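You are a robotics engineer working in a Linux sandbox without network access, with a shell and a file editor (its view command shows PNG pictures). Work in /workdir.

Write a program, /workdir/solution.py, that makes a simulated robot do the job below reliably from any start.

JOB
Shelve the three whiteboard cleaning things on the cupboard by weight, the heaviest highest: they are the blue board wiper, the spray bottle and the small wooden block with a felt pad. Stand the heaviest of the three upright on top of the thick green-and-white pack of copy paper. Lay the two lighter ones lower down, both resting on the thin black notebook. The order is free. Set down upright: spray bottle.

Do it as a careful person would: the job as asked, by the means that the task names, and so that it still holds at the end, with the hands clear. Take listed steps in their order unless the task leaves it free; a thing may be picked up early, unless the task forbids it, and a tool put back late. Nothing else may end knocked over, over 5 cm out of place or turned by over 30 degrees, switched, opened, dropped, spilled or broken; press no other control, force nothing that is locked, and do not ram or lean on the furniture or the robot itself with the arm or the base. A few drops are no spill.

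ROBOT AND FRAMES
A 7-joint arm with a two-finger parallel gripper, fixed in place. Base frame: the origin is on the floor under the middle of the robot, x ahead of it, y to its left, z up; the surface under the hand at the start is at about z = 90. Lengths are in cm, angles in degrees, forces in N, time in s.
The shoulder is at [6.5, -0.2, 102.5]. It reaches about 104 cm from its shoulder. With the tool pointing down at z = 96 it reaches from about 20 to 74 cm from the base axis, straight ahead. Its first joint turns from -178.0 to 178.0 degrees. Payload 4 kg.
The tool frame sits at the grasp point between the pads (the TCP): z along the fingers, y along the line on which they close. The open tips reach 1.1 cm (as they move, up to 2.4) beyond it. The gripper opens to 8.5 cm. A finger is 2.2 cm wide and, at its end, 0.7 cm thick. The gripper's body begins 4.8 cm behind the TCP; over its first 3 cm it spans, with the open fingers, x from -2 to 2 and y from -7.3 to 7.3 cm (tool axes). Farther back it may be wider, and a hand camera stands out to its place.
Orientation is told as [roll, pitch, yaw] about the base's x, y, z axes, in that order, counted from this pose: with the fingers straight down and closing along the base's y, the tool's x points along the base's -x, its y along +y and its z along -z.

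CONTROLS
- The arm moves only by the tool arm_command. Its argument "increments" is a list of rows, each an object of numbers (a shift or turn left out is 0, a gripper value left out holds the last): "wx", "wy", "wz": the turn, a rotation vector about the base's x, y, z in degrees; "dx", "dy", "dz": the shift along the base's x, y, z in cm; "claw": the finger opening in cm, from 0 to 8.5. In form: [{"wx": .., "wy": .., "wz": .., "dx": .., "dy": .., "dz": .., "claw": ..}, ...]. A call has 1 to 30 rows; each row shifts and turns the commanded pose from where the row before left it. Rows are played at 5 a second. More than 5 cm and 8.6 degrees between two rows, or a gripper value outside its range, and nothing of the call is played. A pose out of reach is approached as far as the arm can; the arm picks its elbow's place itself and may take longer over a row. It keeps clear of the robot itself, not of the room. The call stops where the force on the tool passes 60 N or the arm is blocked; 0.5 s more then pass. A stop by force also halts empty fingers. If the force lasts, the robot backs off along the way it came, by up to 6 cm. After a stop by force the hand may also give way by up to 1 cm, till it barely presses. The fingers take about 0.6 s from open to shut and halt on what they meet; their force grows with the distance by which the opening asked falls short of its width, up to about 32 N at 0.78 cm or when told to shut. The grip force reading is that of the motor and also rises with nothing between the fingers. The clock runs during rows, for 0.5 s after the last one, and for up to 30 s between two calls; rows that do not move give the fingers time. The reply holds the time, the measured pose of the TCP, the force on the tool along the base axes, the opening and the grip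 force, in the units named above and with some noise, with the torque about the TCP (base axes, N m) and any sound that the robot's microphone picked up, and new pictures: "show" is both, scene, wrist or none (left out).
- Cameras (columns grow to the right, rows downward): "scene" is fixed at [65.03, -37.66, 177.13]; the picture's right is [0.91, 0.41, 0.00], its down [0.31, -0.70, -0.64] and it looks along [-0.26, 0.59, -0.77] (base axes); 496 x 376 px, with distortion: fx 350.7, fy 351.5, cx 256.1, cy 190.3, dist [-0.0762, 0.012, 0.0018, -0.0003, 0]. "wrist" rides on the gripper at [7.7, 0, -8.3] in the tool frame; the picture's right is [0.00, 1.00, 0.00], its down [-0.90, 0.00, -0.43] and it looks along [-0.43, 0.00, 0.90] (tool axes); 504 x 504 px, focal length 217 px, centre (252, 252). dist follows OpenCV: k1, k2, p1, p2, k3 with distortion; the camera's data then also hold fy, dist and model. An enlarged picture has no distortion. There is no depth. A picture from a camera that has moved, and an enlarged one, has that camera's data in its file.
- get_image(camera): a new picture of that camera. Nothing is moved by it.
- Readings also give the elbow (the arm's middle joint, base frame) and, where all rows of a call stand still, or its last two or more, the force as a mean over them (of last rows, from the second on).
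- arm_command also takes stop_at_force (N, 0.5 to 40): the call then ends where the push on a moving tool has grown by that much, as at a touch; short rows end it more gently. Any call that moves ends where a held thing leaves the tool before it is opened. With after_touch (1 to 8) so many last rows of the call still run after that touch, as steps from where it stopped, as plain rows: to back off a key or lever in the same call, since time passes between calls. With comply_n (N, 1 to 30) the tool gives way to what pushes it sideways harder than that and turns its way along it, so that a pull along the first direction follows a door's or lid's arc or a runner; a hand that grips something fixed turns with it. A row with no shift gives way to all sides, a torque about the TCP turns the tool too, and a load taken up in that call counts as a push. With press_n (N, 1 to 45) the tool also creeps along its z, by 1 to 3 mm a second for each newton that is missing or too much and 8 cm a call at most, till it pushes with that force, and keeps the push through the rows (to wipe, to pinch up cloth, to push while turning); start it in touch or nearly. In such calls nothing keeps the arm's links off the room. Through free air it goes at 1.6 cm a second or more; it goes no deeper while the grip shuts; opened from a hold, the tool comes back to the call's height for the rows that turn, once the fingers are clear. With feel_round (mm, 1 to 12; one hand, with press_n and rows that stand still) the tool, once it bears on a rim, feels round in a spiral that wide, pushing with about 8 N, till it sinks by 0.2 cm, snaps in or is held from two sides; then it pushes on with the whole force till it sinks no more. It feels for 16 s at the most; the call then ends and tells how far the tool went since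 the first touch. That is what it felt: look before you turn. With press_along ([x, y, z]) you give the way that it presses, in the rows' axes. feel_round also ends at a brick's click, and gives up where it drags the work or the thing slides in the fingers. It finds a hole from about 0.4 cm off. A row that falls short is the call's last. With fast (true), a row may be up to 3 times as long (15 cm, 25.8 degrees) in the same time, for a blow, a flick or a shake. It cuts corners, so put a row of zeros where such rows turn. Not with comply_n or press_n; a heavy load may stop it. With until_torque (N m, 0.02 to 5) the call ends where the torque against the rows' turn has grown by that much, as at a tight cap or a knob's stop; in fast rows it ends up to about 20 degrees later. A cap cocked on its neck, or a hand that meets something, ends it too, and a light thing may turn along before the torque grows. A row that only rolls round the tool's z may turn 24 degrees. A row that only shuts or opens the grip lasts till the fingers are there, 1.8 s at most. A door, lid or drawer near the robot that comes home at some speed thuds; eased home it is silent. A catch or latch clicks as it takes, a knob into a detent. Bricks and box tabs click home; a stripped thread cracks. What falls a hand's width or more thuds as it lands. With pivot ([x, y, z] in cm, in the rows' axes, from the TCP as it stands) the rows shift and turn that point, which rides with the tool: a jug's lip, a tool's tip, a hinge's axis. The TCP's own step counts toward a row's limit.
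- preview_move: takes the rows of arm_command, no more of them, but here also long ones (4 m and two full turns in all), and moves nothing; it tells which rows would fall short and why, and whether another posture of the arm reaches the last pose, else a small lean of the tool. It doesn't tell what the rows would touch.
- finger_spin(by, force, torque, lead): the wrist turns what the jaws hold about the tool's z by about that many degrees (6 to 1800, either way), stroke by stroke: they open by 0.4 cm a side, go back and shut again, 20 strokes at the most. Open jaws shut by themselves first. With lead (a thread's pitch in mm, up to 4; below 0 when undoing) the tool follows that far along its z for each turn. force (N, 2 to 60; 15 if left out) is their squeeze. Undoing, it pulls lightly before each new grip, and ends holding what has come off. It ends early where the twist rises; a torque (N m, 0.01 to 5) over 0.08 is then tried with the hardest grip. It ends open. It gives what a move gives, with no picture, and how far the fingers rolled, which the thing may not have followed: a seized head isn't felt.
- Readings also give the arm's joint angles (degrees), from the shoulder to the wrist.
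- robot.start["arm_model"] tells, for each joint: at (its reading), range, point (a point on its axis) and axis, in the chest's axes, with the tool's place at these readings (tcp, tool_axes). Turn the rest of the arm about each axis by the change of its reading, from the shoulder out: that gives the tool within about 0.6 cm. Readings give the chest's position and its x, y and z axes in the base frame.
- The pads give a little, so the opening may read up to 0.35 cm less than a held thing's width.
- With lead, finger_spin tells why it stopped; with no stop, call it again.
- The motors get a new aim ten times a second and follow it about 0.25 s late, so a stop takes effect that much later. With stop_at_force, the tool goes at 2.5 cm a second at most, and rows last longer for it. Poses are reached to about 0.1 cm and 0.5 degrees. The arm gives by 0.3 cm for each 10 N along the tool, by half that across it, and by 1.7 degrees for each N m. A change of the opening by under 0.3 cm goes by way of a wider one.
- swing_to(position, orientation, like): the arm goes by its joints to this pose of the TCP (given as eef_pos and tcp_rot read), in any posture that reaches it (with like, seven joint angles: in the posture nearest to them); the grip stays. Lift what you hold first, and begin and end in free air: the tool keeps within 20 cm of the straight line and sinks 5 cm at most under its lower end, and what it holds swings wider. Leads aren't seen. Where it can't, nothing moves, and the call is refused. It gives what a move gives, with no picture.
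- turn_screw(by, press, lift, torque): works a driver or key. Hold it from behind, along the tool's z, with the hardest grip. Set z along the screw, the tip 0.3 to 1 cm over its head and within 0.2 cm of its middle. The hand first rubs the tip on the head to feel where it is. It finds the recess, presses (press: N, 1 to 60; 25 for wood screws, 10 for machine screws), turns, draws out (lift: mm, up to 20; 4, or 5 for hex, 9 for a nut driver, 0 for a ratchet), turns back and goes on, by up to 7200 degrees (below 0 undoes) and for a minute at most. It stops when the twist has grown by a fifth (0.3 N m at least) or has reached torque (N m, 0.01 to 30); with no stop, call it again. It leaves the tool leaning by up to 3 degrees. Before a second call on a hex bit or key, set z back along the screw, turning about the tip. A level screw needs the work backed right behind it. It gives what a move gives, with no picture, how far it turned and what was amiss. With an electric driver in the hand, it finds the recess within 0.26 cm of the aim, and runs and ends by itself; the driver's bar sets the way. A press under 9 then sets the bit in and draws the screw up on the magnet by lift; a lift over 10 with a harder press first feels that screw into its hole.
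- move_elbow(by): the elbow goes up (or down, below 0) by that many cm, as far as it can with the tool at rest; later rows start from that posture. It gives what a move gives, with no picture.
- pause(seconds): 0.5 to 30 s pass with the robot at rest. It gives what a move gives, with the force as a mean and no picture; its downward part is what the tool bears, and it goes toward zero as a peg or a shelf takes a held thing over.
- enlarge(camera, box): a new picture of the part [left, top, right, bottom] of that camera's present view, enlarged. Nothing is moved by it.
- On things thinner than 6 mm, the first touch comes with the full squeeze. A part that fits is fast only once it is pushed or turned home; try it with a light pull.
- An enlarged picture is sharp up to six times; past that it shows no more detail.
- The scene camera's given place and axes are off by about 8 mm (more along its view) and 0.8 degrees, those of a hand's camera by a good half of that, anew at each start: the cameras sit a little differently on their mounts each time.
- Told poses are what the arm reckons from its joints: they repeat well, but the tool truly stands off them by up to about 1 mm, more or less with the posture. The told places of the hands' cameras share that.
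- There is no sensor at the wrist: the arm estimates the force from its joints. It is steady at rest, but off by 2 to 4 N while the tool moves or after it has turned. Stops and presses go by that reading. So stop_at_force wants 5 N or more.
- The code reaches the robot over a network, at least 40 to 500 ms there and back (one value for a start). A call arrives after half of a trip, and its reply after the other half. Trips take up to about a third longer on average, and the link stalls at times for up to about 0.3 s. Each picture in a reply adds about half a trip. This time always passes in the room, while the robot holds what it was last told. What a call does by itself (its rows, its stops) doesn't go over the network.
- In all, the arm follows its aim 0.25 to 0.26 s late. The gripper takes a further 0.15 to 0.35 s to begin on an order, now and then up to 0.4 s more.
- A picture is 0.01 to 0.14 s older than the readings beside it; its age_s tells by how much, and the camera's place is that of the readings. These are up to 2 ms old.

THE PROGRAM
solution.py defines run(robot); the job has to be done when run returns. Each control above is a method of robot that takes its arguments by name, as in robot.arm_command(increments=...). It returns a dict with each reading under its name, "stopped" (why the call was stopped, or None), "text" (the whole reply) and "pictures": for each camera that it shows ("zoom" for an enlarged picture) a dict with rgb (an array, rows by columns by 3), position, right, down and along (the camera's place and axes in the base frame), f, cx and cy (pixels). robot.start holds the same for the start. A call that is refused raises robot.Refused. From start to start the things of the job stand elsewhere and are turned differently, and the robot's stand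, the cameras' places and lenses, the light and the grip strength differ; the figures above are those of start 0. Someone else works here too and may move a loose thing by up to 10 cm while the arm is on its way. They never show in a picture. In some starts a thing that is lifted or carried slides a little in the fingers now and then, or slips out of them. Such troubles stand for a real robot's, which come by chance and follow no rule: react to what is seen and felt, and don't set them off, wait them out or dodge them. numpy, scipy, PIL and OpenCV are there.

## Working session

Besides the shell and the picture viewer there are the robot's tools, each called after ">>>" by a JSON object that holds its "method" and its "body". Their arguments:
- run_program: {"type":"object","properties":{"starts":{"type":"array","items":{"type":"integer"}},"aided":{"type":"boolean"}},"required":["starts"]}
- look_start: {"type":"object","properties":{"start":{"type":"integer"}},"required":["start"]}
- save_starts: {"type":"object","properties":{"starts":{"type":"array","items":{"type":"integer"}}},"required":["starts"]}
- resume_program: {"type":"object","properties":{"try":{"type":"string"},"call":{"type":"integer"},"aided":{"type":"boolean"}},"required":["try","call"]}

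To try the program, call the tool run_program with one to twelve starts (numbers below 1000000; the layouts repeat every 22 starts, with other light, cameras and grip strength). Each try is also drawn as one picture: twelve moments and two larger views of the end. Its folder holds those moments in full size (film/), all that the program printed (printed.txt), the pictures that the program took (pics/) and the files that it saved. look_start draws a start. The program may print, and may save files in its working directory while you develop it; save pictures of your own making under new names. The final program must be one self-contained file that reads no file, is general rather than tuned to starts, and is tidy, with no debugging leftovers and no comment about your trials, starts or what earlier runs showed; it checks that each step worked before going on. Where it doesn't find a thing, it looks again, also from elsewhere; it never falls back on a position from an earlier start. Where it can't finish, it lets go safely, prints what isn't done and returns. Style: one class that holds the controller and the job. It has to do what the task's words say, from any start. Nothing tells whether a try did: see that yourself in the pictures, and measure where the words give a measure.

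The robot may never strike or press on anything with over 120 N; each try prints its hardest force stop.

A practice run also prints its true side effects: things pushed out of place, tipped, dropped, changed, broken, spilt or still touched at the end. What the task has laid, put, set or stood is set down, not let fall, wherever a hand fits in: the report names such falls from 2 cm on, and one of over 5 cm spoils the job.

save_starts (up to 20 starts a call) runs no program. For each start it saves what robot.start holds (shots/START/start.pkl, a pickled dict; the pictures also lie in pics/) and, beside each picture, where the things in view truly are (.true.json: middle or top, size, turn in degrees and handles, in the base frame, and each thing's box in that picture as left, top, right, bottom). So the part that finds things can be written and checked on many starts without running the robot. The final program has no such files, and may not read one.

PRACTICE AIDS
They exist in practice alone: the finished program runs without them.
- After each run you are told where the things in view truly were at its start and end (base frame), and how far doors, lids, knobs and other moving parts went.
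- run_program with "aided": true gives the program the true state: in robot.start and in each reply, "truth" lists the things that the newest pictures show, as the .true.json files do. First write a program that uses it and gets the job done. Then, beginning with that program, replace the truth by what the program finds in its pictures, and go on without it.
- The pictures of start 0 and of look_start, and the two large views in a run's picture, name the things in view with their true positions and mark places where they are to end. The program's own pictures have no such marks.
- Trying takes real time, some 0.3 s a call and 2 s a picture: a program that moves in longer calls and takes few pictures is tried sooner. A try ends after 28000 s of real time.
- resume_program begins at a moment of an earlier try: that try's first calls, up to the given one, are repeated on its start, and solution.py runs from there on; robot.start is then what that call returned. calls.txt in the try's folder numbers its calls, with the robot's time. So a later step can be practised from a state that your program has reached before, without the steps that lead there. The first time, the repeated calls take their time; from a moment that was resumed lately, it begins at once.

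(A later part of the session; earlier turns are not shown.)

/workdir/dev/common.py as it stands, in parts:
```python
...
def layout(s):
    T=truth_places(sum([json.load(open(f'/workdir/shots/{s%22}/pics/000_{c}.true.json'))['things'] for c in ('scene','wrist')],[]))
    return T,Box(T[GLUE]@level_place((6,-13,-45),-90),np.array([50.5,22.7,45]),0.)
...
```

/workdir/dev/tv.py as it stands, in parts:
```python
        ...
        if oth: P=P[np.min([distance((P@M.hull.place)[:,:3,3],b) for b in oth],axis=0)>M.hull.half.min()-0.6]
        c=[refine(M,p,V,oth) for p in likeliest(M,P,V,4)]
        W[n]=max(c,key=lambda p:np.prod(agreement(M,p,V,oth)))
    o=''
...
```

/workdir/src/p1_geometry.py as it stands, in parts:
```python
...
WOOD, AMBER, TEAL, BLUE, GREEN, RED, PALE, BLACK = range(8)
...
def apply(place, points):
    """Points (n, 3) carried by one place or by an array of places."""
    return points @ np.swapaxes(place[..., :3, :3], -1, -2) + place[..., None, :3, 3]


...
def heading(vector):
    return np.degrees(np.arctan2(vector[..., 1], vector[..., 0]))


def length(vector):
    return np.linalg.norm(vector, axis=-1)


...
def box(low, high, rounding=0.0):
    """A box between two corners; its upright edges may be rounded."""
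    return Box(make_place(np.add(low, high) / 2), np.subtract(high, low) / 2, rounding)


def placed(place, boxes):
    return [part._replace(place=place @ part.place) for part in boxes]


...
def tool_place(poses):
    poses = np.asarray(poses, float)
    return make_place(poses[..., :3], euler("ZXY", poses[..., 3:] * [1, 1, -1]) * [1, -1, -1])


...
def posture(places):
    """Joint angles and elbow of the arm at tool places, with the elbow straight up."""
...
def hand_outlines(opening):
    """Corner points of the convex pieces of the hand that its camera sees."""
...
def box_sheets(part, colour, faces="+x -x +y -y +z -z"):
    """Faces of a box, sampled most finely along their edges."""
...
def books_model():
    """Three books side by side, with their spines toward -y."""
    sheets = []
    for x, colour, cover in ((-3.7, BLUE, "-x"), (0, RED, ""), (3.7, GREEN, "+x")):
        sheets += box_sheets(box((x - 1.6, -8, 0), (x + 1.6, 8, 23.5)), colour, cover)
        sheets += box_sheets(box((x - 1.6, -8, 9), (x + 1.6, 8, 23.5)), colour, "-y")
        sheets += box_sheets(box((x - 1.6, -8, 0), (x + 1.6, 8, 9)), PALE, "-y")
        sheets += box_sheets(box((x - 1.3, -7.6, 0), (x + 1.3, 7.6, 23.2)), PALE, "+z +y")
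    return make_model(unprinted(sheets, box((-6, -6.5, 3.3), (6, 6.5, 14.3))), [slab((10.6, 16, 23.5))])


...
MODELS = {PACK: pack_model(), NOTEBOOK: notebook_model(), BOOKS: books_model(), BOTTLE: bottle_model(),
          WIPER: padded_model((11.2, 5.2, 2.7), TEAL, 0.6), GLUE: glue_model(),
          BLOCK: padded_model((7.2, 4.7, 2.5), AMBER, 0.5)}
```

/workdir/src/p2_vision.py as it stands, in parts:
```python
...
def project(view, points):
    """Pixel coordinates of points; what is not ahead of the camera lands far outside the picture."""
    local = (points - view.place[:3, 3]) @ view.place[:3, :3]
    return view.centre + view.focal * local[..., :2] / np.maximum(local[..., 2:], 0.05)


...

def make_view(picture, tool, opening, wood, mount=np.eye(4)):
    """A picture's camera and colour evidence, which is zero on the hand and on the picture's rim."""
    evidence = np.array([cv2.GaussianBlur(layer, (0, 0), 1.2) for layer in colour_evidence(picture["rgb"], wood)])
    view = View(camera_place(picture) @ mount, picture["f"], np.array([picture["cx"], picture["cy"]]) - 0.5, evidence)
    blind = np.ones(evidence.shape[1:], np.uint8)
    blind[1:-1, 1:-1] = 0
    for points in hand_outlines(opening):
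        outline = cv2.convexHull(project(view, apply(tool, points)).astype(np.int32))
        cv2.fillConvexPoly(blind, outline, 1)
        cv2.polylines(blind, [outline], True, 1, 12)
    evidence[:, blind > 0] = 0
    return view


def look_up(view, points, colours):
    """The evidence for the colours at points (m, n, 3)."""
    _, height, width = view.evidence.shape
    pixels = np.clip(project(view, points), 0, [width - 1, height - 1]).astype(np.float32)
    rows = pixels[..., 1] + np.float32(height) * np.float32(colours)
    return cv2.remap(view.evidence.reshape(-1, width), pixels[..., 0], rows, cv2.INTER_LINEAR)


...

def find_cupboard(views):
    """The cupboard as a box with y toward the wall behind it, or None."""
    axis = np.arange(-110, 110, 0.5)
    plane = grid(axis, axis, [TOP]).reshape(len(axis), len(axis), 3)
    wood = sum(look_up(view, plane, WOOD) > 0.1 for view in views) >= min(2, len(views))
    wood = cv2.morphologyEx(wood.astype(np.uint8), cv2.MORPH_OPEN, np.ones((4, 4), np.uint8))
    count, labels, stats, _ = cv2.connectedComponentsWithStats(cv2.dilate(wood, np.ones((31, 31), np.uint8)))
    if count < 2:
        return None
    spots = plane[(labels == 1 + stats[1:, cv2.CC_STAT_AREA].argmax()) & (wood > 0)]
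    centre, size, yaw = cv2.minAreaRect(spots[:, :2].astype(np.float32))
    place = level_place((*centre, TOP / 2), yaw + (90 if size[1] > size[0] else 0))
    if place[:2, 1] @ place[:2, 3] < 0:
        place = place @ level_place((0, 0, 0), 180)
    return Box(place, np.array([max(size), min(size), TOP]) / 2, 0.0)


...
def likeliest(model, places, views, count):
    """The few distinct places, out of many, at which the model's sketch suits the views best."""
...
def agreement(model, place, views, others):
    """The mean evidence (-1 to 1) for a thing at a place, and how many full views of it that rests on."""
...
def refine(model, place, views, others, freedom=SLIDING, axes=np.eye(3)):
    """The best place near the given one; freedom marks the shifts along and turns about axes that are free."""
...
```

View /workdir/my/viz.png

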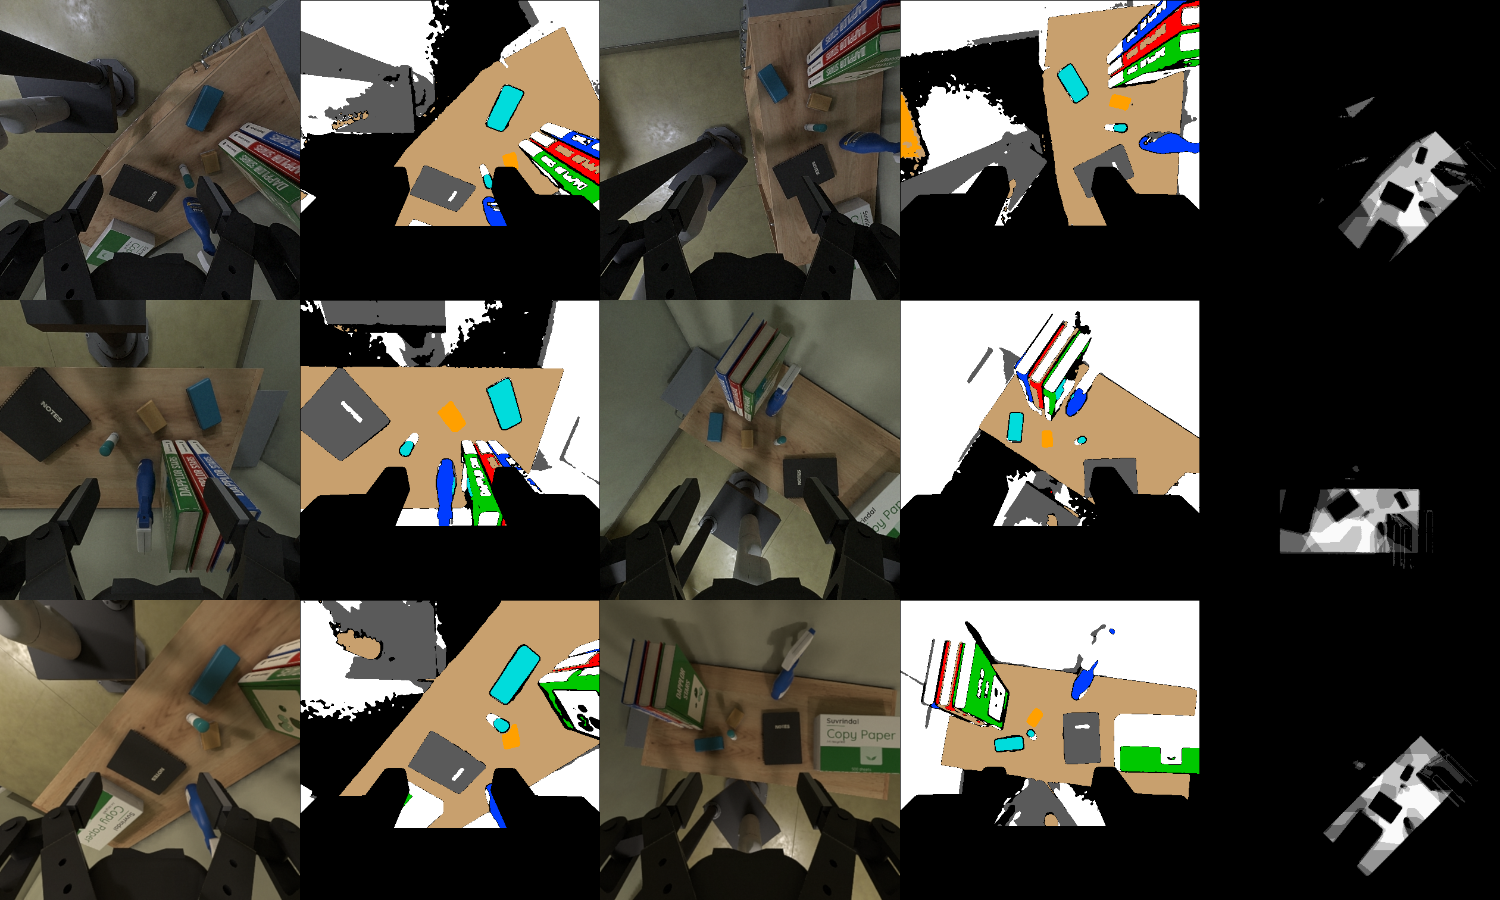

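```bash
cd /workdir && python3 - <<'EOF'
import re
p='src/p2_vision.py'; s=open(p).read()
s=s.replace('''    wood = sum(look_up(view, plane, WOOD) > 0.1 for view in views) >= min(2, len(views))
''','''    wood = sum(np.sign(look_up(view, plane, WOOD)) for view in views) >= (2 if len(views) > 3 else 1)
''').replace("np.ones((31, 31), np.uint8)","np.ones((7, 7), np.uint8)")
s=s.replace('''def make_view(picture''','''def silhouette(view, point_sets, margin):
    """The pixels within a margin of the convex hull of any of the sets of points."""
    mask = np.zeros(view.evidence.shape[1:], np.uint8)
    for points in point_sets:
        outline = cv2.convexHull(np.clip(project(view, points), -9999, 9999).astype(np.int32))
        cv2.fillConvexPoly(mask, outline, 1)
        cv2.polylines(mask, [outline], True, 1, 2 * margin)
    return mask > 0


def make_view(picture''')
s=s.replace('''    blind = np.ones(evidence.shape[1:], np.uint8)
    blind[1:-1, 1:-1] = 0
    for points in hand_outlines(opening):
        outline = cv2.convexHull(project(view, apply(tool, points)).astype(np.int32))
        cv2.fillConvexPoly(blind, outline, 1)
        cv2.polylines(blind, [outline], True, 1, 12)
    evidence[:, blind > 0] = 0
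''','''    evidence[:, silhouette(view, [apply(tool, points) for points in hand_outlines(opening)], 6)] = 0
    evidence[:, [0, -1]] = evidence[:, :, [0, -1]] = 0
''')
s=s.replace('''def find_cupboard(views)''','''def unexplained(view, places):
    """The view without the evidence that the things at known places account for."""
    evidence = view.evidence.copy()
    for name, place in places.items():
        covered = silhouette(view, map(corners, placed(place, MODELS[name].parts)), 2)
        for colour in set(MODELS[name].skin.colours):
            evidence[colour][covered] = np.minimum(evidence[colour][covered], 0.05)
    return view._replace(evidence=evidence)


def find_cupboard(views)''')
open(p,'w').write(s)
p='src/p1_geometry.py'; s=open(p).read()
s=s.replace('''        sheets += box_sheets(box((x - 1.3, -7.6, 0), (x + 1.3, 7.6, 23.2)), PALE, "+z +y")
''','''        sheets += box_sheets(box((x - 0.7, -7.4, 0), (x + 0.7, 7.4, 23.2)), PALE, "+z +y")
''')
open(p,'w').write(s)
p='dev/tv.py'; s=open(p).read()
s=s.replace('''        c=[refine(M,p,V,oth) for p in likeliest(M,P,V,4)]
        W[n]=max(c,key=lambda p:np.prod(agreement(M,p,V,oth)))''','''        U=[unexplained(v,W) for v in V]
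        c=[refine(M,p,U,oth) for p in likeliest(M,P,U,4)]
        W[n]=max(c,key=lambda p:np.prod(agreement(M,p,U,oth)))''')
open(p,'w').write(s)
EOF
cd dev && python3 tv.py
```

```text
0 260 [-0.1  -0.02  1.5 ] [-0.05  0.14  0.14] cup [1.07 0.58] -0.0 [49.85 22.63 45.  ] 1.7
     pack 0.1 -0.1 -0 (0.72 2.6) note -0.3 0.0 -0 (0.82 3.8) book 0.3 0.2 2 (0.33 2.8) spra -0.1 -0.2 1 (0.73 2.9) boar 0.0 0.1 -1 (0.65 3.0) glue -0.1 -0.0 0 (0.41 4.0) felt 0.2 0.1 0 (0.55 3.0) 12.1
1 353 [ 0.15 -0.12  0.21] [ 0.04 -0.34 -0.55] cup [ 1.25 -1.55] -0.0 [50.03 24.75 45.  ] 1.6
     pack 0.5 -0.4 0 (0.71 2.0) note 0.2 -0.3 -1 (0.81 2.8) book 0.1 0.2 1 (0.37 2.6) spra 0.0 -0.3 -1 (0.67 2.4) boar 0.0 -0.0 0 (0.71 3.0) glue -0.0 -0.1 0 (0.48 3.0) felt 0.2 0.2 4 (0.44 3.3) 11.2
2 490 [-0.22  0.47 -0.16] [ 0.19 -0.13 -0.18] cup [ 1.07 -2.43] -0.0 [49.85 25.63 45.  ] 1.3
     pack -0.1 -0.4 -0 (0.75 2.0) note -0.1 -0.2 -2 (0.77 3.1) book 0.0 0.1 2 (0.34 1.8) spra -0.0 -0.2 4 (0.58 1.8) boar 0.1 -0.2 1 (0.69 2.7) glue -0.0 -0.2 -0 (0.46 3.0) felt 0.1 0.1 -2 (0.28 3.5) 9.2
3 518 [ 0.43 -0.05  0.82] [0.   0.37 0.13] cup [0.89 0.75] -0.0 [50.03 22.8  45.  ] 1.2
     pack 0.1 0.1 0 (0.78 3.0) note -0.3 -0.3 -0 (0.82 3.9) book 0.1 0.5 1 (0.34 2.9) spra -0.0 0.1 2 (0.45 3.0) boar -0.2 -0.0 1 (0.66 3.6) glue -0.1 0.2 0 (0.40 3.6) felt -0.0 0.3 2 (0.72 2.1) 8.7
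5 479 [-0.04  0.2   0.1 ] [-0.38  0.85  0.27] cup [1.07 0.72] -0.0 [49.5  22.63 45.  ] 1.2
     pack 0.1 0.3 -0 (0.59 2.9) note 0.0 0.4 -1 (0.82 3.9) book 0.1 0.3 1 (0.43 1.9) spra -0.2 -0.2 -0 (0.71 2.3) boar -0.0 -0.2 -0 (0.70 1.7) glue -0.1 0.1 0 (0.35 3.0) felt 0.1 0.5 0 (0.48 2.0) 8.6
6 636 [-0.39 -0.31  1.55] [-0.56  0.83 -0.14] cup [0.75 0.7 ] -0.0 [49.75 22.5  45.  ] 1.3
     pack -0.4 -0.0 -1 (0.75 2.0) note 0.3 0.3 -1 (0.80 2.5) book 0.5 0.1 1 (0.35 2.7) spra 0.0 -0.1 -2 (0.66 2.9) boar 0.1 -0.0 1 (0.63 2.9) glue -0.0 -0.0 0 (0.31 3.1) felt -0.0 0.1 1 (0.51 2.5) 9.4
8 195 [-0.25  0.21 -0.47] [ 0.07 -0.62  0.2 ] cup [-0.59  0.65] -0.0 [48.26 22.63 45.  ] 0.9
     pack 0.3 -0.5 -0 (0.73 2.4) note 0.2 -0.1 -0 (0.86 3.9) book 0.2 0.3 1 (0.37 3.1) spra -0.1 -0.2 1 (0.64 3.3) boar 0.0 0.1 -1 (0.67 3.0) glue -0.0 -0.1 0 (0.46 3.3) felt 0.2 0.0 -1 (0.66 2.0) 7.2
10 510 [0.28 0.17 0.67] [-0.22  0.28 -0.05] cup [ 1.18 -3.56] -0.0 [50.03 26.69 45.  ] 1.1
     pack 0.2 0.2 -0 (0.70 1.9) note -0.4 0.2 0 (0.80 3.7) book 0.1 0.2 1 (0.20 2.4) spra 0.2 0.3 7 (0.61 1.4) boar 0.1 -0.1 0 (0.60 2.7) glue -0.2 -0.1 0 (0.55 3.0) felt 0.3 0.1 -1 (0.55 3.0) 8.2
12 700 [ 0.26 -0.12  0.09] [0.3  0.15 0.49] cup [1.   0.65] -0.0 [49.85 22.63 45.  ] 1.1
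     pack -0.0 -0.4 -0 (0.80 2.9) note 0.0 -0.2 -0 (0.81 3.1) book 0.2 0.3 1 (0.40 3.0) spra -0.1 -0.3 -2 (0.56 3.3) boar 0.0 -0.1 -0 (0.65 4.0) glue -0.0 -0.0 -0 (0.47 4.0) felt 0.1 0.3 2 (0.65 3.0) 7.3
13 289 [0.27 0.21 1.41] [ 0.11 -0.37 -0.18] cup [0.75 0.7 ] -0.0 [49.75 22.5  45.  ] 0.9
     pack -0.5 0.2 -0 (0.63 1.6) note 0.1 0.3 -1 (0.83 3.7) book 0.4 -0.2 -1 (0.34 3.0) spra 0.1 -0.2 -2 (0.55 2.6) boar 0.1 -0.1 -1 (0.64 2.3) glue -0.0 -0.1 0 (0.33 2.7) felt 0.5 0.0 0 (0.65 2.7) 7.7
18 590 [0.11 0.16 0.36] [-0.04 -0.35 -0.14] cup [1.18 0.47] -0.0 [50.03 22.8  45.  ] 1.2
     pack 0.3 -0.4 0 (0.79 2.8) note 0.2 -0.1 0 (0.78 3.2) book 0.0 0.3 -0 (0.36 3.0) spra -0.2 -0.2 2 (0.45 3.3) boar -0.3 0.1 -1 (0.64 2.9) glue -0.1 -0.0 -0 (0.28 3.0) felt 0.0 0.2 -0 (0.61 4.0) 7.8
```

```bash
cd /workdir && cat solution.py; df -h . | tail -1; cd dev; python3 - <<'EOF'
from common import *
for s in range(22):
    W,c=layout(s); st=pickle.load(open(f'/workdir/shots/{s}/start.pkl','rb'))
    sp=apply(c.place,np.outer([-0.55,0,0.55],[50,0,0]))-SHOULDER
    wall=(c.place[:2,3]-SHOULDER[:2])@c.place[:2,1]+23
    print(s,heading(sp).round(),length(sp[:,:2]).round(),'wall %.0f'%wall,'start',np.round(st['eef_pos']),heading(np.array(st['eef_pos'])-SHOULDER).round(),np.round(st['joint angles']))
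for r,z,t in [(41,126,10),(43,127,15),(46,127,22),(44,126,15),(48,130,25),(40,124,5)]:
    print(r,z,t,posture(tool_place(np.array([6+r,0,z,0,0,t.__float__()])))[0].round())
EOF
```

```text
import numpy as np, cv2, pickle, os, time
from scipy.spatial.transform import Rotation as Rot
np.set_printoptions(precision=2,suppress=True,linewidth=200)
DOWN=np.diag([-1.,1,-1])
def rot(axis,deg): return Rot.from_rotvec(np.radians(deg)*np.asarray(axis,float)/np.linalg.norm(axis)).as_matrix()
def tool(az,tilt=0,roll=0):
    "camera side toward azimuth az; fingers tilt toward az"
    return rot([0,0,1],az)@rot([0,1,0],-tilt)@rot([1,0,0],roll)@rot([0,0,1],180)@DOWN
class B:
    def __init__(s,robot):
        s.r=robot; s.s=robot.start; s.log=[]
    @property
    def p(s): return np.array(s.s['eef_pos'])
    @property
    def R(s): return Rot.from_euler('xyz',s.s['tcp_rot'],degrees=True).as_matrix()@DOWN
    def rows(s,p,R,step=3,turn=7):
        d=np.array(p)-s.p; w=np.degrees(Rot.from_matrix(R@s.R.T).as_rotvec())
        n=max(1,int(np.ceil(max(np.linalg.norm(d)/step,np.linalg.norm(w)/turn))))
        return [dict(zip(['dx','dy','dz','wx','wy','wz'],map(float,np.r_[d,w]/n))) for _ in range(n)]
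    def go(s,p,R=None,step=3,turn=7,**k):
        rows=s.rows(p,s.R if R is None else R,step,turn)
        for i in range(0,len(rows),30):
            s.s=s.r.arm_command(increments=rows[i:i+30],**k)
            if s.s['stopped']: print('STOP',s.s['stopped']); break
        if getattr(s,'verbose',0): print('go',np.array(p),'->',s.p,s.s['tcp_rot'],s.s['joint angles'],s.s['ft_force'],s.s['clock'])
    def claw(s,w):
        s.s=s.r.arm_command(increments=[{'claw':w}]); print('claw',w,s.s['grip_width'],s.s['grip_force'],s.s['stopped'])
    def pic(s,cam='wrist',box=None,tag=''):
        r=s.r.get_image(camera=cam) if box is None else s.r.enlarge(camera=cam,box=[int(b) for b in box])
        p=dict(list(r['pictures'].values())[0]); p.update(cam=cam,box=box,tag=tag,tcp=s.p,R=s.R,truth=r.get('truth'),grip=s.s['grip_width'],q=s.s['joint angles'])
        s.log.append(p); s.last=r; return p
    def zoom_at(s,cam,P,size,tag=''):
        c=s.r.start['pictures']['scene'] if cam=='scene' else s.log[-1]
        d=np.array(P)-c['position']; z=d@c['along']; u=c['cx']+c['f']*(d@c['right'])/z; v=c['cy']+c['f']*(d@c['down'])/z; h=size/2*c['f']/z
        H,W=c['rgb'].shape[:2]
        u=np.clip(u,h,W-h); v=np.clip(v,h,H-h)
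        return s.pic(cam,[u-h,v-h,u+h,v+h],tag)
    def save(s): pickle.dump(s.log,open('log.pkl','wb'))
def run(robot):
    b=B(robot)
    p=dict(robot.start['pictures']['wrist']); p.update(tcp=b.p,R=b.R,truth=robot.start['truth'],tag='start',grip=8.5); b.log.append(p)
    T={t['name']:t for t in robot.start['truth']}
    S=np.array([6,0,0.]); az=np.degrees(np.arctan2(b.p[1],b.p[0]-6))
    mid=55 if T['ream of paper']['centre'][1]>-10 else 5
    def at(a,r,z): return S+[r*np.cos(np.radians(a)),r*np.sin(np.radians(a)),z]
    sg=1 if b.s['joint angles'][6]>0 else -1
    b.go(at(az,30,123))
    b.go(at(az,30,123),tool(az+sg*70))
    b.go(at(az,32,132),tool(az,28)); b.pic(tag='first')
    for a in (mid+35,mid,mid-45):
        b.go(at(a,40,130),tool(a,28)); b.pic(tag='survey')
    b.save()
/dev/vda        252G  1.6G   80G   2% /
0 [76. 50. 21.] [61. 52. 57.] wall 75 start [ 22.  31. 118.] 63.0 [ 65.   4.   2.  78.  -0.  97. 118.]
1 [80. 55. 26.] [64. 53. 55.] wall 75 start [  6.  37. 120.] 90.0 [ 90.   9.   0.  69.  -0. 102.  91.]
2 [80. 55. 26.] [64. 53. 55.] wall 75 start [  6.  37. 122.] 90.0 [ 86.  10.  -6.  64.   1. 106.  89.]
3 [76. 50. 21.] [61. 52. 57.] wall 75 start [ 36.  29. 120.] 44.0 [ 44.  15.  -0.  60.   0. 105. 136.]
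4 [79. 50. 19.] [57. 47. 52.] wall 70 start [ 11.  36. 118.] 83.0 [83.  7.  1. 75. -0. 98. 98.]
5 [79. 50. 19.] [57. 47. 52.] wall 70 start [ 36.  10. 120.] 18.0 [113.  -8.  85.  78.   9. 102. 153.]
6 [ 31.   0. -31.] [53. 45. 53.] wall 68 start [ 40.  23. 118.] 34.0 [ 32.  14.  -2.  67.   0.  99. 146.]
7 [80. 55. 26.] [64. 53. 55.] wall 75 start [ 12.  36. 118.] 81.0 [ 85.   7.   4.  75.  -0.  98. 100.]
8 [72. 44. 16.] [58. 52. 59.] wall 75 start [ 15.  34. 118.] 75.0 [ 76.   6.   2.  76.  -0.  98. 106.]
9 [80. 55. 26.] [64. 53. 55.] wall 75 start [ 23.  29. 118.] 59.0 [ 59.   4.   0.  78.   0.  97. 121.]
10 [70. 44. 19.] [63. 57. 64.] wall 80 start [  5.  37. 118.] 91.0 [95.  8.  4. 74. -1. 98. 89.]
11 [83. 56. 24.] [60. 48. 50.] wall 70 start [  1.  38. 118.] 98.0 [99.  9.  2. 72. -0. 98. 83.]
12 [72. 44. 16.] [58. 52. 59.] wall 75 start [ 34.  27. 118.] 44.0 [ 44.  11.   1.  70.  -0.  99. 136.]
13 [ 31.   0. -31.] [53. 45. 53.] wall 68 start [ 24.  29. 117.] 58.0 [ 58.   4.   0.  79.   0.  97. 123.]
14 [79. 50. 19.] [57. 47. 52.] wall 70 start [  6.  37. 121.] 89.0 [ 90.   9.   1.  66.  -0. 105.  91.]
15 [76. 50. 21.] [61. 52. 57.] wall 75 start [ 23.  30. 122.] 61.0 [ 64.   6.   3.  68.  -0. 106. 120.]
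16 [76. 50. 21.] [61. 52. 57.] wall 75 start [ 39.  25. 121.] 37.0 [ 34.  15.  -4.  58.   1. 107. 142.]
17 [72. 44. 16.] [58. 52. 59.] wall 75 start [ 14.  35. 121.] 77.0 [ 79.   7.   4.  68.  -0. 105. 104.]
18 [75. 44. 14.] [54. 47. 55.] wall 70 start [ 27.  27. 118.] 52.0 [ 52.   3.   0.  79.   0.  97. 128.]
19 [80. 55. 26.] [64. 53. 55.] wall 75 start [ -0.  38. 118.] 100.0 [100.  10.   1.  72.  -0.  98.  81.]
20 [78. 54. 27.] [68. 58. 60.] wall 80 start [  3.  37. 118.] 95.0 [96.  9.  2. 73. -0. 98. 85.]
21 [83. 56. 24.] [60. 48. 50.] wall 70 start [ 39.  24. 118.] 35.0 [ 30.  14.  -8.  67.   2.  99. 143.]
41 126 10 [  0.   9.   0.  57.   0. 103.   0.]
43 127 15 [ 0.  9.  0. 57.  0. 99.  0.]
46 127 22 [ 0.  7.  0. 62.  0. 89.  0.]
44 126 15 [ 0.  9.  0. 58.  0. 97.  0.]
48 130 25 [ 0.  9.  0. 54.  0. 91.  0.]
40 124 5 [  0.  11.   0.  59.   0. 105.   0.]
```

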